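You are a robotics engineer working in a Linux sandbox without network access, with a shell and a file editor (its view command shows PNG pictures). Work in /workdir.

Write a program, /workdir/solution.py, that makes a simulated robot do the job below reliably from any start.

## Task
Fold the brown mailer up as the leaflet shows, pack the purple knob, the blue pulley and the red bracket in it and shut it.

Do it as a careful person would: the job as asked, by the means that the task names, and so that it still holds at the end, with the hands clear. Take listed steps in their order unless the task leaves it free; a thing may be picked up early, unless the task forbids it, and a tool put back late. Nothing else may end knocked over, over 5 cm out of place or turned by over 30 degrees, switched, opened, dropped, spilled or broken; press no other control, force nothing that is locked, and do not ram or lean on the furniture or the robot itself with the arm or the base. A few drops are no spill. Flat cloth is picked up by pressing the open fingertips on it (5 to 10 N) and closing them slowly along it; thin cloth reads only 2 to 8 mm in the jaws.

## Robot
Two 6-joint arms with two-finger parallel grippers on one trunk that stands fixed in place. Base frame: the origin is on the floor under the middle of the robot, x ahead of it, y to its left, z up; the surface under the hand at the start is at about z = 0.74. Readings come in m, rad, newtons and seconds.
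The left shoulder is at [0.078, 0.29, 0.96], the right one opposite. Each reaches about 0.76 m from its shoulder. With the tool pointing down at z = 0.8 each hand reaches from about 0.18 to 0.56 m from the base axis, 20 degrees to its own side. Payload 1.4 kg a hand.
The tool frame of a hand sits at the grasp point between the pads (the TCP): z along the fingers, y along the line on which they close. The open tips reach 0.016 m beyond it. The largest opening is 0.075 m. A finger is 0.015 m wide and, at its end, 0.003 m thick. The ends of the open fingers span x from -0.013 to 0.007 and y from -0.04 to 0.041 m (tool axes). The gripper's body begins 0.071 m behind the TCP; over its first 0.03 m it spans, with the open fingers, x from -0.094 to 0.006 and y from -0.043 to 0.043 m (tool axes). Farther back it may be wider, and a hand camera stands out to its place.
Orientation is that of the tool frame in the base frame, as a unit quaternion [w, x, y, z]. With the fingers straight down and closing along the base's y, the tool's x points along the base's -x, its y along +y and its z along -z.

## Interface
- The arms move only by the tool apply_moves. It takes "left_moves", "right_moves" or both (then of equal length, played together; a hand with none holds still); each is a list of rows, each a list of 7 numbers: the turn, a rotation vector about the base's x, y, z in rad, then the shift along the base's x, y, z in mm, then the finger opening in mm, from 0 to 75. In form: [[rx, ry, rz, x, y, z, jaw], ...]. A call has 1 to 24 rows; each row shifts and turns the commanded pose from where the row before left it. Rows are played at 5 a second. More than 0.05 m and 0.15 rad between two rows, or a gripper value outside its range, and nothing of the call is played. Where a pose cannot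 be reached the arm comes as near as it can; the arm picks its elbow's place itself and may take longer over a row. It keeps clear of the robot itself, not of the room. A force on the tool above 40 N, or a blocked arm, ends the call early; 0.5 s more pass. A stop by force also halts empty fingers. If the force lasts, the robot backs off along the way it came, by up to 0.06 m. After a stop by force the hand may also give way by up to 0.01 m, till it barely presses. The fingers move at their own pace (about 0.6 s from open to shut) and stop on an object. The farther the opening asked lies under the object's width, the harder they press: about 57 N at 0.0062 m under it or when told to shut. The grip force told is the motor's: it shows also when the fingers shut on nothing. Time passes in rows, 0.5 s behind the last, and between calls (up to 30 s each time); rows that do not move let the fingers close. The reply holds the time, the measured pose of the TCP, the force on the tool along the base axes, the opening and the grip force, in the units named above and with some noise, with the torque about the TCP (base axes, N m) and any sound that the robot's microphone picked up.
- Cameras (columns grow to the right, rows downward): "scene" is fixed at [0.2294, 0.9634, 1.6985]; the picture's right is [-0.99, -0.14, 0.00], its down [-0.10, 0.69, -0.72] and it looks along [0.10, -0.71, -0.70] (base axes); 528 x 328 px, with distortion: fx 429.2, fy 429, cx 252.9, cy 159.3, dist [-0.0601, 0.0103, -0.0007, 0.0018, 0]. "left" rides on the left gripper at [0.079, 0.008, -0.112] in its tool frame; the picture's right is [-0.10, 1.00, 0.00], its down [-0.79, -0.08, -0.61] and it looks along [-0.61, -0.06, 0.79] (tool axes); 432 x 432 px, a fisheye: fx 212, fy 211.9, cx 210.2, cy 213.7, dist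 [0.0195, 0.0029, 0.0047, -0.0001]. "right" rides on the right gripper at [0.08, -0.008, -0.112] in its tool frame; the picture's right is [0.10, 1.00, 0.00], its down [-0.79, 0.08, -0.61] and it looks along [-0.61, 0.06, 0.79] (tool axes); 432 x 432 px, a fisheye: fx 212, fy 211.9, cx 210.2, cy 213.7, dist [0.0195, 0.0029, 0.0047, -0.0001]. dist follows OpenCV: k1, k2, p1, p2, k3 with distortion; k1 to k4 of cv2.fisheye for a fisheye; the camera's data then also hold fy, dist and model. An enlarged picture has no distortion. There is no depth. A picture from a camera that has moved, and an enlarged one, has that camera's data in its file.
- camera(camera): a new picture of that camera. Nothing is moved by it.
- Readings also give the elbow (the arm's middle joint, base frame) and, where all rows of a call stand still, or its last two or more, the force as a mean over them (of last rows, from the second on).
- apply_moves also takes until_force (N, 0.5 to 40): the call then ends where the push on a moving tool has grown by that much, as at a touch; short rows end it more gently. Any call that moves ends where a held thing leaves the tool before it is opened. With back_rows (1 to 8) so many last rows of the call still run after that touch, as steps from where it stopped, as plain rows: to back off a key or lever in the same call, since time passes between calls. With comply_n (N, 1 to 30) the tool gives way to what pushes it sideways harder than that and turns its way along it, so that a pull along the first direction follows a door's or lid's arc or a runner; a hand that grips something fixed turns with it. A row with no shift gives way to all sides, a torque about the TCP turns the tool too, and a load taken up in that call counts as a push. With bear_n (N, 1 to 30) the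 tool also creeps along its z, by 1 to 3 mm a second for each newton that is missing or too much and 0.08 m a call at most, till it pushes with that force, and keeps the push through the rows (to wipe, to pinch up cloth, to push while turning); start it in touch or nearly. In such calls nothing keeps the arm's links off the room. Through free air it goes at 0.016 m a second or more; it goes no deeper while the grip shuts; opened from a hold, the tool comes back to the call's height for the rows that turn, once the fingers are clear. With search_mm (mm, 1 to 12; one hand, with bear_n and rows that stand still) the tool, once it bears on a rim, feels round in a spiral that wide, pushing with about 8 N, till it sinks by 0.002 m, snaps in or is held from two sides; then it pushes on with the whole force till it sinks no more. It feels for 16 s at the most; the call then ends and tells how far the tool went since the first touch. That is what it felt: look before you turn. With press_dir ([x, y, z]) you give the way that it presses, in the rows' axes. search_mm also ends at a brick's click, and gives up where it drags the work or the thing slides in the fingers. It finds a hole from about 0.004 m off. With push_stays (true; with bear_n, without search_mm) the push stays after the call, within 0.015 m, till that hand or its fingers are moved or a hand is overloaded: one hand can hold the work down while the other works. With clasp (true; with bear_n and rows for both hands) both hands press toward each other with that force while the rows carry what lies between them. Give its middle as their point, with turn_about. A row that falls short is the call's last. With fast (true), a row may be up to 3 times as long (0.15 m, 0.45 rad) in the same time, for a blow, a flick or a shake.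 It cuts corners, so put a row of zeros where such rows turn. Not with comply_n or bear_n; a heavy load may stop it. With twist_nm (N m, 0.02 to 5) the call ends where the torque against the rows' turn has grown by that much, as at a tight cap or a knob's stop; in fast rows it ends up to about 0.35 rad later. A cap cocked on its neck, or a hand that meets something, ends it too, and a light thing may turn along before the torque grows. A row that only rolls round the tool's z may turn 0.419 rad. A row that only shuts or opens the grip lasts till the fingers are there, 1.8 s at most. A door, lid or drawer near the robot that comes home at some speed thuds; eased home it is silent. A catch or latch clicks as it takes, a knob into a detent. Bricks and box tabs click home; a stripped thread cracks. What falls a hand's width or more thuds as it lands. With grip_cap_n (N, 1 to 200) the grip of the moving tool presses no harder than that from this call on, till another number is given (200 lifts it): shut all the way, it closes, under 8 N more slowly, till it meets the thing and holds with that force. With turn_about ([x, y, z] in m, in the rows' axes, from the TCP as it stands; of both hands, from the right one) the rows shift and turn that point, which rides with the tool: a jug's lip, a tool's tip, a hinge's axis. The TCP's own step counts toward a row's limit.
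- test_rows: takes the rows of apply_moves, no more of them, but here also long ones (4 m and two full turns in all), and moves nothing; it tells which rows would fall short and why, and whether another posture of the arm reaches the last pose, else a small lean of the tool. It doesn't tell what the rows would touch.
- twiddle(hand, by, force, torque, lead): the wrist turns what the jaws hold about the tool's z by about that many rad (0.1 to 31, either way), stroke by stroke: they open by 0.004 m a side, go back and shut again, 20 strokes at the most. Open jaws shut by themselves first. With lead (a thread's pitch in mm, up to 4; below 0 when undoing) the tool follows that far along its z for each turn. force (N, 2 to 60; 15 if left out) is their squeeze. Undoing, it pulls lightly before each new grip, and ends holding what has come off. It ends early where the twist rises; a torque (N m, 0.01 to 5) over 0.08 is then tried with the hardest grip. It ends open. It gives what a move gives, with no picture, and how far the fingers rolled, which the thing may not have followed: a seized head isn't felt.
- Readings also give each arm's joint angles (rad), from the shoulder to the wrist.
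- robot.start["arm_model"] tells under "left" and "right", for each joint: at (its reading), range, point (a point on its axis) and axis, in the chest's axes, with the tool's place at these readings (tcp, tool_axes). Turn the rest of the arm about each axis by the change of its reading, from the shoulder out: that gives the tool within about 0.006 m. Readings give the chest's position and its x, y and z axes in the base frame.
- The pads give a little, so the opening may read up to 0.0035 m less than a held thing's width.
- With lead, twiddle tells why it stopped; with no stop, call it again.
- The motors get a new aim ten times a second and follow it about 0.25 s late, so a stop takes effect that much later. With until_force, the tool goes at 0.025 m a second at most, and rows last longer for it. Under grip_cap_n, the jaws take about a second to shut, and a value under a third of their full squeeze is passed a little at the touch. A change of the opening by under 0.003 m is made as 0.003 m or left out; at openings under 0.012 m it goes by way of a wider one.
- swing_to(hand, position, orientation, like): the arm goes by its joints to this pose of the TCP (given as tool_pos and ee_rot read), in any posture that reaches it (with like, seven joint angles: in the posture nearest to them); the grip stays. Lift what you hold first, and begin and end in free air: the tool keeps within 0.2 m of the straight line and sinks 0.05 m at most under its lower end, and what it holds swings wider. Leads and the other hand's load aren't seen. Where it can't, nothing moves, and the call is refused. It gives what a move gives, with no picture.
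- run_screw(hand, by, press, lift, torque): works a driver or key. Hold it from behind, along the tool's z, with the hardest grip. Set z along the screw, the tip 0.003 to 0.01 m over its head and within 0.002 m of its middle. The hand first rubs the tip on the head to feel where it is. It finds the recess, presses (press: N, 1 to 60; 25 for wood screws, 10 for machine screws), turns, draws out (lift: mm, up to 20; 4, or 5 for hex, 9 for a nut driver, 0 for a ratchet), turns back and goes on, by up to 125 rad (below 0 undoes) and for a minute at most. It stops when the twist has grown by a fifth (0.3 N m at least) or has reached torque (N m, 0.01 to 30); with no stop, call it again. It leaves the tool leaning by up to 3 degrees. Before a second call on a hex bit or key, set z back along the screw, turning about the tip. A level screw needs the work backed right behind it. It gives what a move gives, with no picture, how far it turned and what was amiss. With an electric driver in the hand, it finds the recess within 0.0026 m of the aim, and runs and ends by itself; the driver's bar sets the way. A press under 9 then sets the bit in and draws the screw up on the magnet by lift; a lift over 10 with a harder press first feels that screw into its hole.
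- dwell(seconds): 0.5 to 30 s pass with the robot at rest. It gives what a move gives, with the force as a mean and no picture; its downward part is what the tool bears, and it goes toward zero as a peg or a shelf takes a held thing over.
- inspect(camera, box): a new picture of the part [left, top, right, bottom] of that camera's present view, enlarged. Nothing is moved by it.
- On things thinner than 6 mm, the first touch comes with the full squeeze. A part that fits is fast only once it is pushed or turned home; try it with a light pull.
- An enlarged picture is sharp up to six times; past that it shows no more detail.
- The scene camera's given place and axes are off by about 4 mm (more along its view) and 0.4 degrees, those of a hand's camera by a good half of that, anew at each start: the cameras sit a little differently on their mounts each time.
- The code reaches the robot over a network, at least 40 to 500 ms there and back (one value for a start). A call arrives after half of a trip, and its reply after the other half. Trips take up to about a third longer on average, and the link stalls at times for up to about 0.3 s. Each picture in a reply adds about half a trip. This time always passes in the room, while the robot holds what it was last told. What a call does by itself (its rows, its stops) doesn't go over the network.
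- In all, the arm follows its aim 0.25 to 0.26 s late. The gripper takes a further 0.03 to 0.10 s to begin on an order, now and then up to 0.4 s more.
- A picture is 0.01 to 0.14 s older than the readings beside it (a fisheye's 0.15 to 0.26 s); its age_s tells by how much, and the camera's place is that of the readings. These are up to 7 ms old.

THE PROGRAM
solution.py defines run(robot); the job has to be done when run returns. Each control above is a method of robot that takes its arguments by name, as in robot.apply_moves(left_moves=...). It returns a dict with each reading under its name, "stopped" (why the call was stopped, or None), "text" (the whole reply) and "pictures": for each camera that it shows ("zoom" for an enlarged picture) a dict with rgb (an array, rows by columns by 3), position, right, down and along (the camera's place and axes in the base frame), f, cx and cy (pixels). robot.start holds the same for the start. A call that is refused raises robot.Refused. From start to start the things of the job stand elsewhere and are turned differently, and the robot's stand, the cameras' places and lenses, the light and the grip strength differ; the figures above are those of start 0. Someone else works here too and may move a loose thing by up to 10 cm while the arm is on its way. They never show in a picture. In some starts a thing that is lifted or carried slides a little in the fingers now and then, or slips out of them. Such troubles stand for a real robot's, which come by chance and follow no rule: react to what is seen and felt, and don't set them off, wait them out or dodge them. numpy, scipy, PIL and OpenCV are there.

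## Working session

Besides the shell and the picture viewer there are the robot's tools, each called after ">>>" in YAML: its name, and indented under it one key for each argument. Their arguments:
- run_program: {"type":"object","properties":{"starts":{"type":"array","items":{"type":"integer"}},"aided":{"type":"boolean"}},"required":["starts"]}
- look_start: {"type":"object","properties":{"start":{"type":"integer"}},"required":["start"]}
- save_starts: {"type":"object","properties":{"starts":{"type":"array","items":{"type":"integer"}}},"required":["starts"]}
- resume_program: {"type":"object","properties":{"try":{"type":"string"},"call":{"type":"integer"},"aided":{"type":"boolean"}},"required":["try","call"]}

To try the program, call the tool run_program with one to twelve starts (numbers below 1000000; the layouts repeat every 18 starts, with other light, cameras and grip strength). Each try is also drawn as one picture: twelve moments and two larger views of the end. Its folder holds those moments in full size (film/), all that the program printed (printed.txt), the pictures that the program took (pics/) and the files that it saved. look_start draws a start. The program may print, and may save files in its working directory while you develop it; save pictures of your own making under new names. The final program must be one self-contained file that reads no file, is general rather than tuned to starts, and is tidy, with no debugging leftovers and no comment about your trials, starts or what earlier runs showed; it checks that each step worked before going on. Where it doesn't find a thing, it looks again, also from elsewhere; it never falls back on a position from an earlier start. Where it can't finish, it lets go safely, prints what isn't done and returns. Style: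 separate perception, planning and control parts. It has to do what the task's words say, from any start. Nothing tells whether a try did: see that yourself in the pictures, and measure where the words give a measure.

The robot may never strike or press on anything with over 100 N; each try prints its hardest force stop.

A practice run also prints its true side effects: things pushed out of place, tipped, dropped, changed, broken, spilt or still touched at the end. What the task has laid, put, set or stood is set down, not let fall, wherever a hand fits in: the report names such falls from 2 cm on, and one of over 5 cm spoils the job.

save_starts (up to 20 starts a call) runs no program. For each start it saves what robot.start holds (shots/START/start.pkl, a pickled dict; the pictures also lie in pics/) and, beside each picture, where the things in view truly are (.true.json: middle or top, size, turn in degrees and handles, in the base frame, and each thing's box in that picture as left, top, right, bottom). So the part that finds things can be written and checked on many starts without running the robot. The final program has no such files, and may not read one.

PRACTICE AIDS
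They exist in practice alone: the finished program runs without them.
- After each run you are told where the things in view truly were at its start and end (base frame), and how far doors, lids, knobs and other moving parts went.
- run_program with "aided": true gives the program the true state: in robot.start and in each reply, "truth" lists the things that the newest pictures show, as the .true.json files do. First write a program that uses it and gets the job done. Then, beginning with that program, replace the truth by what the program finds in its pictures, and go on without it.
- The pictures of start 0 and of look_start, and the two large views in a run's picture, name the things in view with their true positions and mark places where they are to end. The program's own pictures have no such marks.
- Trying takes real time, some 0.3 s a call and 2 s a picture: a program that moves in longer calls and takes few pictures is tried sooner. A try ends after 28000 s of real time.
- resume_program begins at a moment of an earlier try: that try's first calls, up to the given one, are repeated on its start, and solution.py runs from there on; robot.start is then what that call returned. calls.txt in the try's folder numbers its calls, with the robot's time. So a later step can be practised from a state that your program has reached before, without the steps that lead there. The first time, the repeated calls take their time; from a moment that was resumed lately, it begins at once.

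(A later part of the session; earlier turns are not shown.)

>>> run_program:
  starts: [536523,400620,986244,210,213,200,201,215,203,205,206,207]
  aided: true

```text
start 536523: the program ran to its end; ended at 996 s after 622 calls; force stops 0; side effects: none; picture: runs/083_start536523/film.png
truly, at the start (base frame, m): brown mailer middle [0.252, 0.252, 0.741], turned -72.0 degrees; purple knob middle [0.203, 0.532, 0.75], turned 65.0 degrees; brown mailer inside top [0.256, 0.253, 0.743], turned -72.0 degrees; blue pulley middle [0.42, 0.09, 0.75], turned 65.0 degrees; red bracket middle [0.35, -0.079, 0.75], turned 15.0 degrees; brown mailer left back ear middle [0.3, 0.396, 0.741], turned to 0.0 degrees (shut 90.0, open 0.0); brown mailer left lid wing middle [0.391, 0.41, 0.741], turned to 0.0 degrees (shut 90.0, open 0.0); brown mailer right inner wall middle [0.31, 0.069, 0.741], turned to 0.0 degrees (shut 90.0, open 0.0); mailer leaflet middle [0.479, 0.54, 0.873], turned -28.0 degrees; brown mailer right wall top middle [0.301, 0.1, 0.741], turned to 0.0 degrees (shut 90.0, open 0.0); brown mailer back wall middle [0.338, 0.279, 0.741], turned to -0.0 degrees (shut 90.0, open 0.0); brown mailer lid middle [0.423, 0.306, 0.741], turned to -0.0 degrees (shut 90.0, open 0.0); brown mailer right front ear middle [0.204, 0.108, 0.741], turned to -0.0 degrees (shut 90.0, open 0.0); brown mailer right outer wall middle [0.291, 0.13, 0.741], turned to 0.0 degrees (shut 90.0, open 0.0); brown mailer left outer wall middle [0.213, 0.373, 0.741], turned to 0.0 degrees (shut 90.0, open 0.0); brown mailer left wall top middle [0.203, 0.404, 0.741], turned to 0.0 degrees (shut 90.0, open 0.0)
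truly, at the end (base frame, m): brown mailer middle [0.402, 0.042, 0.741], turned -88.0 degrees; purple knob middle [0.403, 0.037, 0.753], turned 59.0 degrees; blue pulley middle [0.38, -0.01, 0.753], turned 64.0 degrees; red bracket middle [0.393, 0.086, 0.753], turned 1.0 degrees; brown mailer right lid wing middle [0.402, -0.045, 0.816], turned to 92.1 degrees (shut 90.0, open 0.0); brown mailer left lid wing middle [0.397, 0.128, 0.816], turned to 92.1 degrees (shut 90.0, open 0.0); brown mailer tuck flap middle [0.339, 0.04, 0.858], turned to 52.5 degrees (shut 90.0, open 0.0); brown mailer right wall top middle [0.405, -0.054, 0.8], turned to 81.3 degrees (shut 90.0, open 0.0); brown mailer left wall top middle [0.4, 0.137, 0.8], turned to 80.6 degrees (shut 90.0, open 0.0); brown mailer lid middle [0.413, 0.042, 0.833], turned to 54.7 degrees (shut 90.0, open 0.0); brown mailer right outer wall middle [0.405, -0.057, 0.771], turned to 89.6 degrees (shut 90.0, open 0.0); brown mailer left outer wall middle [0.4, 0.14, 0.771], turned to 89.6 degrees (shut 90.0, open 0.0); brown mailer front wall middle [0.341, 0.04, 0.77], turned to 90.9 degrees (shut 90.0, open 0.0); brown mailer back wall middle [0.463, 0.043, 0.771], turned to 91.3 degrees (shut 90.0, open 0.0); crank middle [0.506, -0.003, 0.766], turned 135.0 degrees; bearing plate middle [0.523, -0.141, 0.744], turned -45.0 degrees
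truly, parts that move: brown mailer left back ear turns from 90 (shut) to 0 (open) degrees: 0 at the start, -32.6 to 162.3 on the way, 89.6 at the end; brown mailer left lid wing turns from 90 (shut) to 0 (open) degrees: 0 at the start, 0 to 156.1 on the way, 92.1 at the end; brown mailer right inner wall turns from 90 (shut) to 0 (open) degrees: 0 at the start, -0.5 to 112.2 on the way, 97.9 at the end; brown mailer right wall top turns from 90 (shut) to 0 (open) degrees: 0 at the start, -0.7 to 98.3 on the way, 81.3 at the end; brown mailer back wall turns from 90 (shut) to 0 (open) degrees: -0 at the start, -0 to 149.2 on the way, 91.3 at the end; brown mailer lid turns from 90 (shut) to 0 (open) degrees: -0 at the start, -4.8 to 87.2 on the way, 54.7 at the end; brown mailer right front ear turns from 90 (shut) to 0 (open) degrees: -0 at the start, -0 to 160.9 on the way, 89.6 at the end; brown mailer right outer wall turns from 90 (shut) to 0 (open) degrees: 0 at the start, 0 to 90.4 on the way, 89.6 at the end
While shutting the lid: the lid does not stay shut
While shutting the lid: the lid does not stay shut
While shutting the lid: the lid does not stay shut
While shutting the lid: the lid does not stay shut
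Not done: shutting the lid
t 995.0 calls 622 cpu 62

start 400620: the program ran to its end; ended at 799 s after 466 calls; force stops 0; side effects: none; picture: runs/083_start400620/film.png
truly, at the start (base frame, m): brown mailer middle [0.355, -0.009, 0.741], turned -53.0 degrees; purple knob middle [0.619, 0.214, 0.75], turned -129.0 degrees; brown mailer inside top [0.358, -0.007, 0.743], turned -53.0 degrees; blue pulley middle [0.28, -0.224, 0.75], turned 66.0 degrees; red bracket middle [0.534, -0.237, 0.75], turned -96.0 degrees; brown mailer right front ear middle [0.356, -0.16, 0.741], turned to -0.0 degrees (shut 90.0, open 0.0); brown mailer right outer wall middle [0.431, -0.111, 0.741], turned to 0.0 degrees (shut 90.0, open 0.0); brown mailer right wall top middle [0.45, -0.137, 0.741], turned to 0.0 degrees (shut 90.0, open 0.0); brown mailer right inner wall middle [0.469, -0.163, 0.741], turned to 0.0 degrees (shut 90.0, open 0.0); brown mailer front wall middle [0.283, -0.063, 0.741], turned to 0.0 degrees (shut 90.0, open 0.0); brown mailer left outer wall middle [0.279, 0.093, 0.741], turned to 0.0 degrees (shut 90.0, open 0.0); brown mailer left back ear middle [0.354, 0.142, 0.741], turned to 0.0 degrees (shut 90.0, open 0.0); brown mailer left wall top middle [0.26, 0.119, 0.741], turned to 0.0 degrees (shut 90.0, open 0.0); brown mailer left inner wall middle [0.241, 0.145, 0.741], turned to 0.0 degrees (shut 90.0, open 0.0); spool pinion middle [0.426, -0.346, 0.774], turned -90.0 degrees; crank middle [0.356, -0.36, 0.766], turned 90.0 degrees
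truly, at the end (base frame, m): brown mailer left wall top middle [0.354, 0.078, 0.8], turned to 80.6 degrees (shut 90.0, open 0.0); brown mailer right wall top middle [0.37, -0.112, 0.8], turned to 82.1 degrees (shut 90.0, open 0.0); brown mailer left lid wing middle [0.355, 0.07, 0.776], turned to 89.0 degrees (shut 90.0, open 0.0); brown mailer left inner wall middle [0.355, 0.074, 0.772], turned to 98.6 degrees (shut 90.0, open 0.0); brown mailer left outer wall middle [0.354, 0.081, 0.771], turned to 89.6 degrees (shut 90.0, open 0.0); brown mailer right lid wing middle [0.369, -0.102, 0.776], turned to 94.1 degrees (shut 90.0, open 0.0); brown mailer right outer wall middle [0.37, -0.115, 0.771], turned to 89.6 degrees (shut 90.0, open 0.0); brown mailer right inner wall middle [0.369, -0.108, 0.772], turned to 97.1 degrees (shut 90.0, open 0.0); brown mailer lid middle [0.363, -0.017, 0.797], turned to 91.3 degrees (shut 90.0, open 0.0); brown mailer front wall middle [0.3, -0.022, 0.77], turned to 89.4 degrees (shut 90.0, open 0.0); brown mailer tuck flap middle [0.303, -0.021, 0.769], turned to 88.3 degrees (shut 90.0, open 0.0); brown mailer back wall middle [0.423, -0.012, 0.771], turned to 90.9 degrees (shut 90.0, open 0.0); crank middle [0.356, -0.36, 0.766], turned 90.0 degrees; spool pinion middle [0.426, -0.346, 0.774], turned -90.0 degrees; crank gear middle [0.426, -0.416, 0.783], turned -90.0 degrees; red hex driver middle [0.485, 0.384, 0.818], turned -90.0 degrees
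truly, parts that move: brown mailer right front ear turns from 90 (shut) to 0 (open) degrees: -0 at the start, -0 to 167.9 on the way, 89.5 at the end; brown mailer right outer wall turns from 90 (shut) to 0 (open) degrees: 0 at the start, 0 to 90.4 on the way, 89.6 at the end; brown mailer right wall top turns from 90 (shut) to 0 (open) degrees: 0 at the start, 0 to 98.2 on the way, 82.1 at the end; brown mailer right inner wall turns from 90 (shut) to 0 (open) degrees: 0 at the start, 0 to 111 on the way, 97.1 at the end; brown mailer front wall turns from 90 (shut) to 0 (open) degrees: 0 at the start, 0 to 89.9 on the way, 89.4 at the end; brown mailer left outer wall turns from 90 (shut) to 0 (open) degrees: 0 at the start, 0 to 90 on the way, 89.6 at the end; brown mailer left back ear turns from 90 (shut) to 0 (open) degrees: 0 at the start, -30.7 to 161.1 on the way, 89.6 at the end; brown mailer left wall top turns from 90 (shut) to 0 (open) degrees: 0 at the start, 0 to 98.3 on the way, 80.6 at the end
t 797.9 calls 466 cpu 26

start 986244: the program ran to its end; ended at 704 s after 480 calls; force stops 0; side effects: none; picture: runs/083_start986244/film.png
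truly, at the start (base frame, m): brown mailer middle [0.303, 0.069, 0.741], turned -89.0 degrees; purple knob middle [0.469, 0.276, 0.75], turned -79.0 degrees; brown mailer inside top [0.307, 0.069, 0.743], turned -89.0 degrees; blue pulley middle [0.396, -0.212, 0.75], turned -71.0 degrees; red bracket middle [0.497, -0.188, 0.75], turned -152.0 degrees; brown mailer right wall top middle [0.304, -0.091, 0.741], turned to 0.0 degrees (shut 90.0, open 0.0); brown mailer right inner wall middle [0.304, -0.123, 0.741], turned to 0.0 degrees (shut 90.0, open 0.0); brown mailer left back ear middle [0.391, 0.192, 0.741], turned to 0.0 degrees (shut 90.0, open 0.0); brown mailer right outer wall middle [0.304, -0.059, 0.741], turned to 0.0 degrees (shut 90.0, open 0.0); brown mailer left outer wall middle [0.302, 0.196, 0.741], turned to 0.0 degrees (shut 90.0, open 0.0); brown mailer left wall top middle [0.301, 0.229, 0.741], turned to 0.0 degrees (shut 90.0, open 0.0); brown mailer right back ear middle [0.393, -0.053, 0.741], turned to 0.0 degrees (shut 90.0, open 0.0); brown mailer left inner wall middle [0.301, 0.261, 0.741], turned to 0.0 degrees (shut 90.0, open 0.0); brown mailer back wall middle [0.393, 0.07, 0.741], turned to -0.0 degrees (shut 90.0, open 0.0); brown mailer right front ear middle [0.215, -0.054, 0.741], turned to -0.0 degrees (shut 90.0, open 0.0); brown mailer left lid wing middle [0.483, 0.179, 0.741], turned to 0.0 degrees (shut 90.0, open 0.0)
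truly, at the end (base frame, m): brown mailer left wall top middle [0.359, 0.124, 0.8], turned to 80.6 degrees (shut 90.0, open 0.0); brown mailer right wall top middle [0.372, -0.066, 0.8], turned to 81.7 degrees (shut 90.0, open 0.0); brown mailer left lid wing middle [0.36, 0.115, 0.776], turned to 90.7 degrees (shut 90.0, open 0.0); brown mailer left outer wall middle [0.359, 0.127, 0.771], turned to 89.6 degrees (shut 90.0, open 0.0); brown mailer left inner wall middle [0.359, 0.12, 0.772], turned to 98.6 degrees (shut 90.0, open 0.0); brown mailer right lid wing middle [0.372, -0.056, 0.776], turned to 94.9 degrees (shut 90.0, open 0.0); brown mailer right outer wall middle [0.372, -0.069, 0.771], turned to 89.6 degrees (shut 90.0, open 0.0); brown mailer right inner wall middle [0.372, -0.062, 0.772], turned to 97.5 degrees (shut 90.0, open 0.0); brown mailer lid middle [0.366, 0.029, 0.797], turned to 91.3 degrees (shut 90.0, open 0.0); brown mailer front wall middle [0.304, 0.025, 0.77], turned to 89.4 degrees (shut 90.0, open 0.0); brown mailer back wall middle [0.426, 0.033, 0.771], turned to 90.9 degrees (shut 90.0, open 0.0); crank middle [0.406, -0.31, 0.766], turned 90.0 degrees; spool pinion middle [0.476, -0.296, 0.774], turned -90.0 degrees; crank gear middle [0.476, -0.366, 0.783], turned -90.0 degrees; spacer tube middle [0.406, -0.4, 0.763], turned -90.0 degrees; gear holder middle [0.443, -0.371, 0.747], turned -90.0 degrees
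truly, parts that move: brown mailer right wall top turns from 90 (shut) to 0 (open) degrees: 0 at the start, 0 to 98.8 on the way, 81.7 at the end; brown mailer right inner wall turns from 90 (shut) to 0 (open) degrees: 0 at the start, 0 to 111.9 on the way, 97.5 at the end; brown mailer left back ear turns from 90 (shut) to 0 (open) degrees: 0 at the start, -46.2 to 164.5 on the way, 89.6 at the end; brown mailer right outer wall turns from 90 (shut) to 0 (open) degrees: 0 at the start, 0 to 90.4 on the way, 89.6 at the end; brown mailer left outer wall turns from 90 (shut) to 0 (open) degrees: 0 at the start, 0 to 90.5 on the way, 89.6 at the end; brown mailer left wall top turns from 90 (shut) to 0 (open) degrees: 0 at the start, 0 to 98 on the way, 80.6 at the end; brown mailer right back ear turns from 90 (shut) to 0 (open) degrees: 0 at the start, -46.2 to 154.1 on the way, 89.6 at the end; brown mailer left inner wall turns from 90 (shut) to 0 (open) degrees: 0 at the start, 0 to 110.9 on the way, 98.6 at the end
t 703.7 calls 480 cpu 23

start 210: the program ran to its end; ended at 859 s after 469 calls; force stops 0; side effects: none; picture: runs/083_start210/film.png
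truly, at the start (base frame, m): brown mailer middle [0.355, -0.009, 0.741], turned -53.0 degrees; purple knob middle [0.619, 0.214, 0.75], turned -129.0 degrees; brown mailer inside top [0.358, -0.007, 0.743], turned -53.0 degrees; blue pulley middle [0.28, -0.224, 0.75], turned 66.0 degrees; red bracket middle [0.534, -0.237, 0.75], turned -96.0 degrees; brown mailer left outer wall middle [0.279, 0.093, 0.741], turned to 0.0 degrees (shut 90.0, open 0.0); brown mailer left back ear middle [0.354, 0.142, 0.741], turned to 0.0 degrees (shut 90.0, open 0.0); brown mailer left wall top middle [0.26, 0.119, 0.741], turned to 0.0 degrees (shut 90.0, open 0.0); brown mailer back wall middle [0.428, 0.045, 0.741], turned to -0.0 degrees (shut 90.0, open 0.0); brown mailer left inner wall middle [0.241, 0.145, 0.741], turned to 0.0 degrees (shut 90.0, open 0.0); brown mailer left front ear middle [0.21, 0.036, 0.741], turned to -0.0 degrees (shut 90.0, open 0.0); brown mailer left lid wing middle [0.435, 0.186, 0.741], turned to 0.0 degrees (shut 90.0, open 0.0); brown mailer front wall middle [0.283, -0.063, 0.741], turned to 0.0 degrees (shut 90.0, open 0.0); brown mailer lid middle [0.499, 0.098, 0.741], turned to -0.0 degrees (shut 90.0, open 0.0); brown mailer right front ear middle [0.356, -0.16, 0.741], turned to -0.0 degrees (shut 90.0, open 0.0); brown mailer right back ear middle [0.5, -0.054, 0.741], turned to 0.0 degrees (shut 90.0, open 0.0)
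truly, at the end (base frame, m): brown mailer right wall top middle [0.382, -0.114, 0.8], turned to 82.6 degrees (shut 90.0, open 0.0); brown mailer left wall top middle [0.368, 0.076, 0.8], turned to 80.5 degrees (shut 90.0, open 0.0); brown mailer right lid wing middle [0.381, -0.105, 0.776], turned to 91.6 degrees (shut 90.0, open 0.0); brown mailer right outer wall middle [0.382, -0.117, 0.771], turned to 89.6 degrees (shut 90.0, open 0.0); brown mailer right inner wall middle [0.381, -0.11, 0.772], turned to 96.7 degrees (shut 90.0, open 0.0); brown mailer left lid wing middle [0.368, 0.068, 0.776], turned to 90.8 degrees (shut 90.0, open 0.0); brown mailer left inner wall middle [0.368, 0.072, 0.772], turned to 98.7 degrees (shut 90.0, open 0.0); brown mailer left outer wall middle [0.367, 0.079, 0.771], turned to 89.6 degrees (shut 90.0, open 0.0); brown mailer lid middle [0.375, -0.019, 0.797], turned to 91.2 degrees (shut 90.0, open 0.0); brown mailer front wall middle [0.313, -0.023, 0.77], turned to 89.4 degrees (shut 90.0, open 0.0); brown mailer tuck flap middle [0.316, -0.023, 0.769], turned to 88.4 degrees (shut 90.0, open 0.0); brown mailer back wall middle [0.436, -0.014, 0.771], turned to 91.0 degrees (shut 90.0, open 0.0); crank middle [0.356, -0.36, 0.766], turned 90.0 degrees; spool pinion middle [0.426, -0.346, 0.774], turned -90.0 degrees; crank gear middle [0.426, -0.416, 0.783], turned -90.0 degrees; red hex driver middle [0.485, 0.384, 0.818], turned -90.0 degrees
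truly, parts that move: brown mailer left outer wall turns from 90 (shut) to 0 (open) degrees: 0 at the start, 0 to 90 on the way, 89.6 at the end; brown mailer left back ear turns from 90 (shut) to 0 (open) degrees: 0 at the start, -28.8 to 163.8 on the way, 89.6 at the end; brown mailer left wall top turns from 90 (shut) to 0 (open) degrees: 0 at the start, 0 to 98.2 on the way, 80.5 at the end; brown mailer back wall turns from 90 (shut) to 0 (open) degrees: -0 at the start, -0 to 148.3 on the way, 91 at the end; brown mailer left inner wall turns from 90 (shut) to 0 (open) degrees: 0 at the start, 0 to 111.8 on the way, 98.7 at the end; brown mailer left front ear turns from 90 (shut) to 0 (open) degrees: -0 at the start, -0 to 162.8 on the way, 89.5 at the end; brown mailer left lid wing turns from 90 (shut) to 0 (open) degrees: 0 at the start, 0 to 154.7 on the way, 90.8 at the end; brown mailer front wall turns from 90 (shut) to 0 (open) degrees: 0 at the start, 0 to 90.3 on the way, 89.4 at the end
t 857.6 calls 469 cpu 26

start 213: the program ran to its end; ended at 1037 s after 601 calls; force stops 0; side effects: none; picture: runs/083_start213/film.png
truly, at the start (base frame, m): brown mailer middle [0.252, 0.252, 0.741], turned -72.0 degrees; purple knob middle [0.203, 0.532, 0.75], turned 65.0 degrees; brown mailer inside top [0.256, 0.253, 0.743], turned -72.0 degrees; blue pulley middle [0.42, 0.09, 0.75], turned 65.0 degrees; red bracket middle [0.35, -0.079, 0.75], turned 15.0 degrees; brown mailer right inner wall middle [0.31, 0.069, 0.741], turned to 0.0 degrees (shut 90.0, open 0.0); brown mailer right wall top middle [0.301, 0.1, 0.741], turned to 0.0 degrees (shut 90.0, open 0.0); brown mailer right front ear middle [0.204, 0.108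, 0.741], turned to -0.0 degrees (shut 90.0, open 0.0); brown mailer right outer wall middle [0.291, 0.13, 0.741], turned to 0.0 degrees (shut 90.0, open 0.0); mailer leaflet middle [0.479, 0.54, 0.873], turned -28.0 degrees; brown mailer left back ear middle [0.3, 0.396, 0.741], turned to 0.0 degrees (shut 90.0, open 0.0); brown mailer right back ear middle [0.374, 0.163, 0.741], turned to 0.0 degrees (shut 90.0, open 0.0); brown mailer left lid wing middle [0.391, 0.41, 0.741], turned to 0.0 degrees (shut 90.0, open 0.0); brown mailer left wall top middle [0.203, 0.404, 0.741], turned to 0.0 degrees (shut 90.0, open 0.0); brown mailer left inner wall middle [0.194, 0.435, 0.741], turned to 0.0 degrees (shut 90.0, open 0.0); brown mailer left outer wall middle [0.213, 0.373, 0.741], turned to 0.0 degrees (shut 90.0, open 0.0)
truly, at the end (base frame, m): brown mailer middle [0.387, 0.053, 0.741], turned -91.0 degrees; purple knob middle [0.39, 0.046, 0.753], turned 61.0 degrees; blue pulley middle [0.363, 0.004, 0.753], turned 62.0 degrees; red bracket middle [0.359, 0.1, 0.753], turned 94.0 degrees; brown mailer right lid wing middle [0.383, -0.033, 0.815], turned to 93.2 degrees (shut 90.0, open 0.0); brown mailer tuck flap middle [0.323, 0.054, 0.857], turned to 50.5 degrees (shut 90.0, open 0.0); brown mailer left lid wing middle [0.385, 0.14, 0.815], turned to 89.1 degrees (shut 90.0, open 0.0); brown mailer right wall top middle [0.386, -0.042, 0.8], turned to 82.9 degrees (shut 90.0, open 0.0); brown mailer left wall top middle [0.388, 0.148, 0.8], turned to 80.6 degrees (shut 90.0, open 0.0); brown mailer lid middle [0.397, 0.053, 0.832], turned to 55.6 degrees (shut 90.0, open 0.0); brown mailer right outer wall middle [0.386, -0.046, 0.771], turned to 89.6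 degrees (shut 90.0, open 0.0); brown mailer left outer wall middle [0.388, 0.151, 0.771], turned to 89.6 degrees (shut 90.0, open 0.0); brown mailer front wall middle [0.326, 0.053, 0.77], turned to 90.9 degrees (shut 90.0, open 0.0); brown mailer back wall middle [0.448, 0.052, 0.771], turned to 91.2 degrees (shut 90.0, open 0.0); crank middle [0.506, -0.003, 0.766], turned 135.0 degrees; bearing plate middle [0.523, -0.141, 0.744], turned -45.0 degrees
truly, parts that move: brown mailer right inner wall turns from 90 (shut) to 0 (open) degrees: 0 at the start, 0 to 109.3 on the way, 96.3 at the end; brown mailer right wall top turns from 90 (shut) to 0 (open) degrees: 0 at the start, 0 to 98.4 on the way, 82.9 at the end; brown mailer right front ear turns from 90 (shut) to 0 (open) degrees: -0 at the start, -0 to 162.2 on the way, 89.6 at the end; brown mailer right outer wall turns from 90 (shut) to 0 (open) degrees: 0 at the start, 0 to 90.4 on the way, 89.6 at the end; brown mailer left back ear turns from 90 (shut) to 0 (open) degrees: 0 at the start, -36.2 to 161.2 on the way, 89.5 at the end; brown mailer right back ear turns from 90 (shut) to 0 (open) degrees: 0 at the start, -36.2 to 152.3 on the way, 89.6 at the end; brown mailer left lid wing turns from 90 (shut) to 0 (open) degrees: 0 at the start, 0 to 150.9 on the way, 89.1 at the end; brown mailer left wall top turns from 90 (shut) to 0 (open) degrees: 0 at the start, 0 to 98.2 on the way, 80.6 at the end
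While folding the front wall: the mailer is not to be made out
While shutting the lid: the lid does not stay shut
While shutting the lid: the lid does not stay shut
While shutting the lid: the lid does not stay shut
While shutting the lid: the lid does not stay shut
Not done: shutting the lid
t 1035.8 calls 601 cpu 65

start 200: the program ran to its end; ended at 876 s after 579 calls; force stops 0; side effects: none; picture: runs/083_start200/film.png
truly, at the start (base frame, m): brown mailer middle [0.334, -0.041, 0.741], turned -107.0 degrees; purple knob middle [0.512, 0.137, 0.75], turned -25.0 degrees; brown mailer inside top [0.337, -0.042, 0.743], turned -107.0 degrees; blue pulley middle [0.494, -0.355, 0.75], turned 173.0 degrees; red bracket middle [0.346, -0.38, 0.75], turned 149.0 degrees; brown mailer right inner wall middle [0.276, -0.224, 0.741], turned to 0.0 degrees (shut 90.0, open 0.0); brown mailer right wall top middle [0.286, -0.193, 0.741], turned to 0.0 degrees (shut 90.0, open 0.0); extruder cover middle [0.503, 0.495, 0.81], turned -90.0 degrees; brown mailer right outer wall middle [0.296, -0.162, 0.741], turned to 0.0 degrees (shut 90.0, open 0.0); brown mailer right back ear middle [0.382, -0.184, 0.741], turned to 0.0 degrees (shut 90.0, open 0.0); red hex driver middle [0.535, 0.284, 0.818], turned -90.0 degrees; stripped gearwheel middle [0.521, 0.376, 0.763], turned -90.0 degrees; extruder body middle [0.503, 0.495, 0.776], turned -90.0 degrees; brown mailer right front ear middle [0.212, -0.131, 0.741], turned to -0.0 degrees (shut 90.0, open 0.0); tool stand middle [0.503, 0.33, 0.763], turned -90.0 degrees; brown mailer right lid wing middle [0.474, -0.198, 0.741], turned to 0.0 degrees (shut 90.0, open 0.0)
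truly, at the end (base frame, m): brown mailer middle [0.373, -0.058, 0.741], turned -87.0 degrees; purple knob middle [0.376, -0.064, 0.753], turned -44.0 degrees; blue pulley middle [0.353, -0.105, 0.753], turned -126.0 degrees; red bracket middle [0.35, -0.012, 0.753], turned -180.0 degrees; brown mailer left lid wing middle [0.366, 0.028, 0.816], turned to 92.1 degrees (shut 90.0, open 0.0); brown mailer right lid wing middle [0.375, -0.144, 0.816], turned to 91.9 degrees (shut 90.0, open 0.0); brown mailer tuck flap middle [0.31, -0.061, 0.859], turned to 52.9 degrees (shut 90.0, open 0.0); brown mailer left wall top middle [0.368, 0.037, 0.8], turned to 80.6 degrees (shut 90.0, open 0.0); brown mailer right wall top middle [0.378, -0.153, 0.8], turned to 81.4 degrees (shut 90.0, open 0.0); brown mailer lid middle [0.384, -0.057, 0.833], turned to 54.5 degrees (shut 90.0, open 0.0); brown mailer left outer wall middle [0.368, 0.041, 0.771], turned to 89.6 degrees (shut 90.0, open 0.0); brown mailer right outer wall middle [0.378, -0.156, 0.771], turned to 89.6 degrees (shut 90.0, open 0.0); brown mailer front wall middle [0.312, -0.061, 0.77], turned to 90.9 degrees (shut 90.0, open 0.0); red hex driver middle [0.535, 0.284, 0.818], turned -90.0 degrees; crank middle [0.406, -0.46, 0.766], turned 90.0 degrees; spool pinion middle [0.476, -0.446, 0.774], turned -90.0 degrees
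truly, parts that move: brown mailer right inner wall turns from 90 (shut) to 0 (open) degrees: 0 at the start, 0 to 112 on the way, 97.8 at the end; brown mailer right wall top turns from 90 (shut) to 0 (open) degrees: 0 at the start, 0 to 98 on the way, 81.4 at the end; brown mailer right outer wall turns from 90 (shut) to 0 (open) degrees: 0 at the start, 0 to 90.4 on the way, 89.6 at the end; brown mailer right back ear turns from 90 (shut) to 0 (open) degrees: 0 at the start, -41.5 to 158.6 on the way, 89.6 at the end; brown mailer right front ear turns from 90 (shut) to 0 (open) degrees: -0 at the start, -0 to 165.1 on the way, 89.6 at the end; brown mailer right lid wing turns from 90 (shut) to 0 (open) degrees: 0 at the start, -21.1 to 155.9 on the way, 91.9 at the end; brown mailer left wall top turns from 90 (shut) to 0 (open) degrees: 0 at the start, 0 to 98.6 on the way, 80.6 at the end; brown mailer left inner wall turns from 90 (shut) to 0 (open) degrees: 0 at the start, 0 to 109.3 on the way, 98.6 at the end
While shutting the lid: the lid does not stay shut
While shutting the lid: the lid does not stay shut
While shutting the lid: the lid does not stay shut
While shutting the lid: the lid does not stay shut
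Not done: shutting the lid
t 875.2 calls 579 cpu 47

start 201: the program ran to its end; ended at 888 s after 551 calls; force stops 0; side effects: none; picture: runs/083_start201/film.png
truly, at the start (base frame, m): brown mailer middle [0.389, 0.052, 0.741], turned -107.0 degrees; purple knob middle [0.637, 0.262, 0.75], turned 110.0 degrees; brown mailer inside top [0.393, 0.051, 0.743], turned -107.0 degrees; blue pulley middle [0.462, -0.197, 0.75], turned -128.0 degrees; red bracket middle [0.375, -0.237, 0.75], turned -28.0 degrees; brown mailer right inner wall middle [0.334, -0.132, 0.741], turned to 0.0 degrees (shut 90.0, open 0.0); brown mailer right wall top middle [0.344, -0.101, 0.741], turned to 0.0 degrees (shut 90.0, open 0.0); brown mailer right outer wall middle [0.353, -0.07, 0.741], turned to 0.0 degrees (shut 90.0, open 0.0); brown mailer right back ear middle [0.44, -0.091, 0.741], turned to 0.0 degrees (shut 90.0, open 0.0); brown mailer front wall middle [0.303, 0.078, 0.741], turned to 0.0 degrees (shut 90.0, open 0.0); brown mailer left front ear middle [0.339, 0.195, 0.741], turned to -0.0 degrees (shut 90.0, open 0.0); brown mailer right front ear middle [0.269, -0.04, 0.741], turned to -0.0 degrees (shut 90.0, open 0.0); brown mailer left outer wall middle [0.426, 0.174, 0.741], turned to 0.0 degrees (shut 90.0, open 0.0); brown mailer right lid wing middle [0.532, -0.104, 0.741], turned to 0.0 degrees (shut 90.0, open 0.0); brown mailer left wall top middle [0.435, 0.205, 0.741], turned to 0.0 degrees (shut 90.0, open 0.0); crank middle [0.456, -0.36, 0.766], turned 90.0 degrees
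truly, at the end (base frame, m): brown mailer middle [0.384, -0.03, 0.741], turned -89.0 degrees; purple knob middle [0.381, -0.035, 0.753], turned 73.0 degrees; blue pulley middle [0.357, -0.076, 0.753], turned -126.0 degrees; red bracket middle [0.378, 0.016, 0.753], turned -87.0 degrees; brown mailer right lid wing middle [0.383, -0.116, 0.817], turned to 93.5 degrees (shut 90.0, open 0.0); brown mailer left lid wing middle [0.381, 0.057, 0.817], turned to 90.8 degrees (shut 90.0, open 0.0); brown mailer tuck flap middle [0.322, -0.031, 0.859], turned to 54.3 degrees (shut 90.0, open 0.0); brown mailer right wall top middle [0.385, -0.125, 0.8], turned to 82.1 degrees (shut 90.0, open 0.0); brown mailer left wall top middle [0.383, 0.065, 0.8], turned to 80.6 degrees (shut 90.0, open 0.0); brown mailer lid middle [0.395, -0.03, 0.834], turned to 54.6 degrees (shut 90.0, open 0.0); brown mailer right outer wall middle [0.385, -0.128, 0.771], turned to 89.6 degrees (shut 90.0, open 0.0); brown mailer left outer wall middle [0.383, 0.069, 0.771], turned to 89.6 degrees (shut 90.0, open 0.0); brown mailer front wall middle [0.323, -0.031, 0.77], turned to 90.7 degrees (shut 90.0, open 0.0); brown mailer back wall middle [0.445, -0.029, 0.771], turned to 90.9 degrees (shut 90.0, open 0.0); crank middle [0.456, -0.36, 0.766], turned 90.0 degrees; spool pinion middle [0.526, -0.346, 0.774], turned -90.0 degrees
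truly, parts that move: brown mailer right inner wall turns from 90 (shut) to 0 (open) degrees: 0 at the start, -0.4 to 110.4 on the way, 97.1 at the end; brown mailer right wall top turns from 90 (shut) to 0 (open) degrees: 0 at the start, -0.6 to 99 on the way, 82.1 at the end; brown mailer right outer wall turns from 90 (shut) to 0 (open) degrees: 0 at the start, 0 to 90.4 on the way, 89.6 at the end; brown mailer right back ear turns from 90 (shut) to 0 (open) degrees: 0 at the start, -31.8 to 156.5 on the way, 89.7 at the end; brown mailer front wall turns from 90 (shut) to 0 (open) degrees: 0 at the start, 0 to 91.4 on the way, 90.7 at the end; brown mailer left front ear turns from 90 (shut) to 0 (open) degrees: -0 at the start, -0 to 162.6 on the way, 89.6 at the end; brown mailer right front ear turns from 90 (shut) to 0 (open) degrees: -0 at the start, -0 to 170.5 on the way, 89.9 at the end; brown mailer left outer wall turns from 90 (shut) to 0 (open) degrees: 0 at the start, 0 to 90 on the way, 89.6 at the end
While shutting the lid: the lid does not stay shut
While shutting the lid: the lid does not stay shut
While shutting the lid: the lid does not stay shut
While shutting the lid: the lid does not stay shut
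Not done: shutting the lid
t 887.3 calls 551 cpu 43

start 215: the program ran to its end; ended at 828 s after 547 calls; force stops 0; side effects: none; picture: runs/083_start215/film.png
truly, at the start (base frame, m): brown mailer middle [0.374, -0.089, 0.741], turned -88.0 degrees; purple knob middle [0.559, 0.2, 0.75], turned -150.0 degrees; brown mailer inside top [0.378, -0.089, 0.743], turned -88.0 degrees; blue pulley middle [0.263, -0.311, 0.75], turned 73.0 degrees; red bracket middle [0.521, -0.28, 0.75], turned 109.0 degrees; brown mailer right inner wall middle [0.379, -0.281, 0.741], turned to 0.0 degrees (shut 90.0, open 0.0); brown mailer right wall top middle [0.378, -0.249, 0.741], turned to 0.0 degrees (shut 90.0, open 0.0); brown mailer right outer wall middle [0.377, -0.217, 0.741], turned to 0.0 degrees (shut 90.0, open 0.0); brown mailer right front ear middle [0.288, -0.214, 0.741], turned to -0.0 degrees (shut 90.0, open 0.0); crank middle [0.406, -0.41, 0.766], turned 90.0 degrees; brown mailer left front ear middle [0.281, 0.03, 0.741], turned to -0.0 degrees (shut 90.0, open 0.0); spool pinion middle [0.476, -0.396, 0.774], turned -90.0 degrees; brown mailer right back ear middle [0.466, -0.209, 0.741], turned to 0.0 degrees (shut 90.0, open 0.0); brown mailer left wall top middle [0.369, 0.07, 0.741], turned to 0.0 degrees (shut 90.0, open 0.0); brown mailer left outer wall middle [0.37, 0.038, 0.741], turned to 0.0 degrees (shut 90.0, open 0.0); brown mailer left inner wall middle [0.368, 0.102, 0.741], turned to 0.0 degrees (shut 90.0, open 0.0)
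truly, at the end (base frame, m): brown mailer middle [0.358, -0.035, 0.741], turned -92.0 degrees; purple knob middle [0.361, -0.037, 0.753], turned -172.0 degrees; brown mailer inside top [0.362, -0.035, 0.743], turned -92.0 degrees; blue pulley middle [0.328, -0.082, 0.753], turned 166.0 degrees; red bracket middle [0.341, 0.011, 0.753], turned 91.0 degrees; brown mailer left lid wing middle [0.359, 0.051, 0.816], turned to 93.6 degrees (shut 90.0, open 0.0); brown mailer right lid wing middle [0.351, -0.122, 0.816], turned to 88.5 degrees (shut 90.0, open 0.0); brown mailer tuck flap middle [0.294, -0.032, 0.858], turned to 51.1 degrees (shut 90.0, open 0.0); brown mailer left wall top middle [0.362, 0.06, 0.8], turned to 81.2 degrees (shut 90.0, open 0.0); brown mailer right wall top middle [0.354, -0.13, 0.8], turned to 80.6 degrees (shut 90.0, open 0.0); brown mailer lid middle [0.368, -0.035, 0.833], turned to 55.0 degrees (shut 90.0, open 0.0); brown mailer left outer wall middle [0.362, 0.063, 0.771], turned to 89.6 degrees (shut 90.0, open 0.0); brown mailer right outer wall middle [0.354, -0.133, 0.771], turned to 89.6 degrees (shut 90.0, open 0.0); brown mailer front wall middle [0.297, -0.032, 0.77], turned to 90.9 degrees (shut 90.0, open 0.0); crank middle [0.406, -0.41, 0.766], turned 90.0 degrees; red hex driver middle [0.535, 0.334, 0.818], turned -90.0 degrees
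truly, parts that move: brown mailer right inner wall turns from 90 (shut) to 0 (open) degrees: 0 at the start, 0 to 110.1 on the way, 98.6 at the end; brown mailer right wall top turns from 90 (shut) to 0 (open) degrees: 0 at the start, 0 to 98.5 on the way, 80.6 at the end; brown mailer right outer wall turns from 90 (shut) to 0 (open) degrees: 0 at the start, 0 to 90.4 on the way, 89.6 at the end; brown mailer right front ear turns from 90 (shut) to 0 (open) degrees: -0 at the start, -1.4 to 157.5 on the way, 89.6 at the end; brown mailer left front ear turns from 90 (shut) to 0 (open) degrees: -0 at the start, -0 to 168.5 on the way, 89.6 at the end; brown mailer right back ear turns from 90 (shut) to 0 (open) degrees: 0 at the start, -41.2 to 164.8 on the way, 89.6 at the end; brown mailer left wall top turns from 90 (shut) to 0 (open) degrees: 0 at the start, 0 to 98.6 on the way, 81.2 at the end; brown mailer left outer wall turns from 90 (shut) to 0 (open) degrees: 0 at the start, 0 to 90.4 on the way, 89.6 at the end
While shutting the lid: the lid does not stay shut
While shutting the lid: the lid does not stay shut
While shutting the lid: the lid does not stay shut
While shutting the lid: the lid does not stay shut
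Not done: shutting the lid
t 827.4 calls 547 cpu 42

start 203: the program ran to its end; ended at 946 s after 564 calls; force stops 0; side effects: none; picture: runs/083_start203/film.png
truly, at the start (base frame, m): brown mailer middle [0.279, -0.103, 0.741], turned -83.0 degrees; purple knob middle [0.529, 0.101, 0.75], turned -85.0 degrees; brown mailer inside top [0.283, -0.102, 0.743], turned -83.0 degrees; blue pulley middle [0.413, -0.35, 0.75], turned 91.0 degrees; red bracket middle [0.512, -0.269, 0.75], turned 156.0 degrees; brown mailer left wall top middle [0.26, 0.056, 0.741], turned to 0.0 degrees (shut 90.0, open 0.0); brown mailer left outer wall middle [0.264, 0.024, 0.741], turned to 0.0 degrees (shut 90.0, open 0.0); brown mailer left inner wall middle [0.256, 0.088, 0.741], turned to 0.0 degrees (shut 90.0, open 0.0); brown mailer left back ear middle [0.353, 0.029, 0.741], turned to 0.0 degrees (shut 90.0, open 0.0); brown mailer left front ear middle [0.176, 0.008, 0.741], turned to -0.0 degrees (shut 90.0, open 0.0); brown mailer back wall middle [0.369, -0.092, 0.741], turned to -0.0 degrees (shut 90.0, open 0.0); brown mailer left lid wing middle [0.446, 0.026, 0.741], turned to 0.0 degrees (shut 90.0, open 0.0); brown mailer front wall middle [0.189, -0.113, 0.741], turned to 0.0 degrees (shut 90.0, open 0.0); brown mailer right wall top middle [0.297, -0.261, 0.741], turned to 0.0 degrees (shut 90.0, open 0.0); brown mailer right outer wall middle [0.294, -0.229, 0.741], turned to 0.0 degrees (shut 90.0, open 0.0); brown mailer right inner wall middle [0.301, -0.293, 0.741], turned to 0.0 degrees (shut 90.0, open 0.0)
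truly, at the end (base frame, m): brown mailer left wall top middle [0.361, 0.041, 0.8], turned to 80.5 degrees (shut 90.0, open 0.0); brown mailer right wall top middle [0.389, -0.147, 0.799], turned to 93.6 degrees (shut 90.0, open 0.0); brown mailer left lid wing middle [0.362, 0.032, 0.776], turned to 93.6 degrees (shut 90.0, open 0.0); brown mailer right lid wing middle [0.387, -0.139, 0.776], turned to 92.0 degrees (shut 90.0, open 0.0); brown mailer left inner wall middle [0.362, 0.037, 0.772], turned to 98.7 degrees (shut 90.0, open 0.0); brown mailer left outer wall middle [0.361, 0.044, 0.771], turned to 89.6 degrees (shut 90.0, open 0.0); brown mailer right outer wall middle [0.389, -0.151, 0.771], turned to 89.5 degrees (shut 90.0, open 0.0); brown mailer right inner wall middle [0.388, -0.144, 0.771], turned to 85.7 degrees (shut 90.0, open 0.0); brown mailer lid middle [0.375, -0.053, 0.797], turned to 90.8 degrees (shut 90.0, open 0.0); brown mailer front wall middle [0.314, -0.062, 0.77], turned to 89.1 degrees (shut 90.0, open 0.0); brown mailer tuck flap middle [0.317, -0.062, 0.77], turned to 88.8 degrees (shut 90.0, open 0.0); brown mailer back wall middle [0.435, -0.044, 0.771], turned to 91.3 degrees (shut 90.0, open 0.0); red hex driver middle [0.535, 0.284, 0.818], turned -90.0 degrees; crank middle [0.406, -0.46, 0.766], turned 90.0 degrees; spool pinion middle [0.476, -0.446, 0.774], turned -90.0 degrees; tool stand middle [0.503, 0.33, 0.763], turned -90.0 degrees
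truly, parts that move: brown mailer left wall top turns from 90 (shut) to 0 (open) degrees: 0 at the start, 0 to 99.1 on the way, 80.5 at the end; brown mailer left outer wall turns from 90 (shut) to 0 (open) degrees: 0 at the start, 0 to 90.4 on the way, 89.6 at the end; brown mailer left inner wall turns from 90 (shut) to 0 (open) degrees: 0 at the start, 0 to 112.1 on the way, 98.7 at the end; brown mailer left back ear turns from 90 (shut) to 0 (open) degrees: 0 at the start, -25.6 to 163.3 on the way, 89.6 at the end; brown mailer left front ear turns from 90 (shut) to 0 (open) degrees: -0 at the start, -0 to 160.3 on the way, 89.5 at the end; brown mailer back wall turns from 90 (shut) to 0 (open) degrees: -0 at the start, -0 to 146.8 on the way, 91.3 at the end; brown mailer left lid wing turns from 90 (shut) to 0 (open) degrees: 0 at the start, 0 to 156.5 on the way, 93.6 at the end; brown mailer front wall turns from 90 (shut) to 0 (open) degrees: 0 at the start, 0 to 90.3 on the way, 89.1 at the end
While shutting the lid: a wing has met the top of its wall
t 944.5 calls 564 cpu 38

start 205: the program ran to its end; ended at 955 s after 564 calls; force stops 0; side effects: none; picture: runs/083_start205/film.png
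truly, at the start (base frame, m): brown mailer middle [0.306, -0.01, 0.741], turned -116.0 degrees; purple knob middle [0.511, 0.165, 0.75], turned 126.0 degrees; brown mailer inside top [0.31, -0.012, 0.743], turned -116.0 degrees; blue pulley middle [0.425, -0.283, 0.75], turned 157.0 degrees; red bracket middle [0.344, -0.264, 0.75], turned -168.0 degrees; brown mailer right back ear middle [0.332, -0.159, 0.741], turned to 0.0 degrees (shut 90.0, open 0.0); brown mailer right lid wing middle [0.421, -0.187, 0.741], turned to 0.0 degrees (shut 90.0, open 0.0); brown mailer right wall top middle [0.236, -0.153, 0.741], turned to 0.0 degrees (shut 90.0, open 0.0); brown mailer right inner wall middle [0.222, -0.182, 0.741], turned to 0.0 degrees (shut 90.0, open 0.0); brown mailer right outer wall middle [0.25, -0.124, 0.741], turned to 0.0 degrees (shut 90.0, open 0.0); brown mailer front wall middle [0.225, 0.03, 0.741], turned to 0.0 degrees (shut 90.0, open 0.0); brown mailer back wall middle [0.388, -0.05, 0.741], turned to -0.0 degrees (shut 90.0, open 0.0); brown mailer left front ear middle [0.28, 0.139, 0.741], turned to -0.0 degrees (shut 90.0, open 0.0); brown mailer lid middle [0.467, -0.089, 0.741], turned to -0.0 degrees (shut 90.0, open 0.0); crank middle [0.356, -0.41, 0.766], turned 90.0 degrees; spool pinion middle [0.426, -0.396, 0.774], turned -90.0 degrees
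truly, at the end (base frame, m): brown mailer right wall top middle [0.345, -0.128, 0.799], turned to 93.9 degrees (shut 90.0, open 0.0); brown mailer left wall top middle [0.376, 0.06, 0.8], turned to 81.6 degrees (shut 90.0, open 0.0); brown mailer right lid wing middle [0.346, -0.119, 0.776], turned to 91.5 degrees (shut 90.0, open 0.0); brown mailer left lid wing middle [0.374, 0.052, 0.776], turned to 89.0 degrees (shut 90.0, open 0.0); brown mailer right outer wall middle [0.344, -0.131, 0.771], turned to 89.5 degrees (shut 90.0, open 0.0); brown mailer right inner wall middle [0.345, -0.124, 0.771], turned to 85.4 degrees (shut 90.0, open 0.0); brown mailer left inner wall middle [0.375, 0.056, 0.772], turned to 97.6 degrees (shut 90.0, open 0.0); brown mailer left outer wall middle [0.376, 0.063, 0.771], turned to 89.6 degrees (shut 90.0, open 0.0); brown mailer lid middle [0.36, -0.034, 0.797], turned to 90.8 degrees (shut 90.0, open 0.0); brown mailer front wall middle [0.299, -0.024, 0.77], turned to 89.1 degrees (shut 90.0, open 0.0); brown mailer tuck flap middle [0.302, -0.024, 0.77], turned to 88.8 degrees (shut 90.0, open 0.0); brown mailer back wall middle [0.42, -0.044, 0.771], turned to 91.3 degrees (shut 90.0, open 0.0); red hex driver middle [0.485, 0.334, 0.818], turned -90.0 degrees; crank middle [0.356, -0.41, 0.766], turned 90.0 degrees; spool pinion middle [0.426, -0.396, 0.774], turned -90.0 degrees; crank gear middle [0.426, -0.466, 0.783], turned -90.0 degrees
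truly, parts that move: brown mailer right back ear turns from 90 (shut) to 0 (open) degrees: 0 at the start, -27.9 to 163.2 on the way, 89.6 at the end; brown mailer right lid wing turns from 90 (shut) to 0 (open) degrees: 0 at the start, 0 to 154.6 on the way, 91.5 at the end; brown mailer right wall top turns from 90 (shut) to 0 (open) degrees: 0 at the start, 0 to 98.3 on the way, 93.9 at the end; brown mailer right inner wall turns from 90 (shut) to 0 (open) degrees: 0 at the start, 0 to 110.4 on the way, 85.4 at the end; brown mailer right outer wall turns from 90 (shut) to 0 (open) degrees: 0 at the start, 0 to 90.5 on the way, 89.5 at the end; brown mailer front wall turns from 90 (shut) to 0 (open) degrees: 0 at the start, 0 to 90.1 on the way, 89.1 at the end; brown mailer back wall turns from 90 (shut) to 0 (open) degrees: -0 at the start, -0 to 148 on the way, 91.3 at the end; brown mailer left front ear turns from 90 (shut) to 0 (open) degrees: -0 at the start, -0 to 163.5 on the way, 89.5 at the end
While shutting the lid: a wing has met the top of its wall
t 953.5 calls 564 cpu 31

start 206: the program ran to its end; ended at 506 s after 369 calls; force stops 2, the hardest at 41 N; side effects: none; picture: runs/083_start206/film.png
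truly, at the start (base frame, m): brown mailer middle [0.262, -0.045, 0.741], turned -78.0 degrees; purple knob middle [0.536, 0.225, 0.75], turned -166.0 degrees; brown mailer inside top [0.266, -0.044, 0.743], turned -78.0 degrees; blue pulley middle [0.521, -0.147, 0.75], turned -118.0 degrees; red bracket middle [0.489, -0.226, 0.75], turned -36.0 degrees; brown mailer right back ear middle [0.376, -0.145, 0.741], turned to 0.0 degrees (shut 90.0, open 0.0); brown mailer right wall top middle [0.297, -0.201, 0.741], turned to 0.0 degrees (shut 90.0, open 0.0); brown mailer right outer wall middle [0.29, -0.17, 0.741], turned to 0.0 degrees (shut 90.0, open 0.0); brown mailer right inner wall middle [0.303, -0.232, 0.741], turned to 0.0 degrees (shut 90.0, open 0.0); brown mailer right lid wing middle [0.462, -0.112, 0.741], turned to 0.0 degrees (shut 90.0, open 0.0); brown mailer left back ear middle [0.323, 0.094, 0.741], turned to 0.0 degrees (shut 90.0, open 0.0); brown mailer back wall middle [0.351, -0.025, 0.741], turned to -0.0 degrees (shut 90.0, open 0.0); spool pinion middle [0.426, -0.346, 0.774], turned -90.0 degrees; brown mailer right front ear middle [0.201, -0.184, 0.741], turned to -0.0 degrees (shut 90.0, open 0.0); crank middle [0.356, -0.36, 0.766], turned 90.0 degrees; brown mailer left wall top middle [0.228, 0.111, 0.741], turned to 0.0 degrees (shut 90.0, open 0.0)
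truly, at the end (base frame, m): brown mailer middle [0.418, 0.021, 0.741], turned -89.0 degrees; purple knob middle [0.536, 0.225, 0.75], turned -166.0 degrees; brown mailer inside top [0.422, 0.021, 0.743], turned -89.0 degrees; blue pulley middle [0.58, -0.246, 0.75], turned -139.0 degrees; red bracket middle [0.518, -0.351, 0.75], turned -82.0 degrees; brown mailer left lid wing middle [0.486, 0.131, 0.86], turned to 0.0 degrees (shut 90.0, open 0.0); brown mailer right lid wing middle [0.49, -0.086, 0.86], turned to -0.1 degrees (shut 90.0, open 0.0); brown mailer right inner wall middle [0.42, -0.096, 0.805], turned to 75.7 degrees (shut 90.0, open 0.0); brown mailer tuck flap middle [0.494, 0.023, 0.944], turned to 0.0 degrees (shut 90.0, open 0.0); brown mailer right front ear middle [0.363, -0.075, 0.78], turned to 89.2 degrees (shut 90.0, open 0.0); brown mailer right wall top middle [0.42, -0.118, 0.787], turned to 24.9 degrees (shut 90.0, open 0.0); brown mailer left front ear middle [0.337, 0.142, 0.763], turned to -0.0 degrees (shut 90.0, open 0.0); brown mailer lid middle [0.488, 0.023, 0.859], turned to 0.5 degrees (shut 90.0, open 0.0); brown mailer right outer wall middle [0.42, -0.097, 0.763], turned to 46.2 degrees (shut 90.0, open 0.0); brown mailer right back ear middle [0.456, -0.075, 0.771], turned to 85.5 degrees (shut 90.0, open 0.0); brown mailer left outer wall middle [0.415, 0.149, 0.742], turned to 0.2 degrees (shut 90.0, open 0.0)
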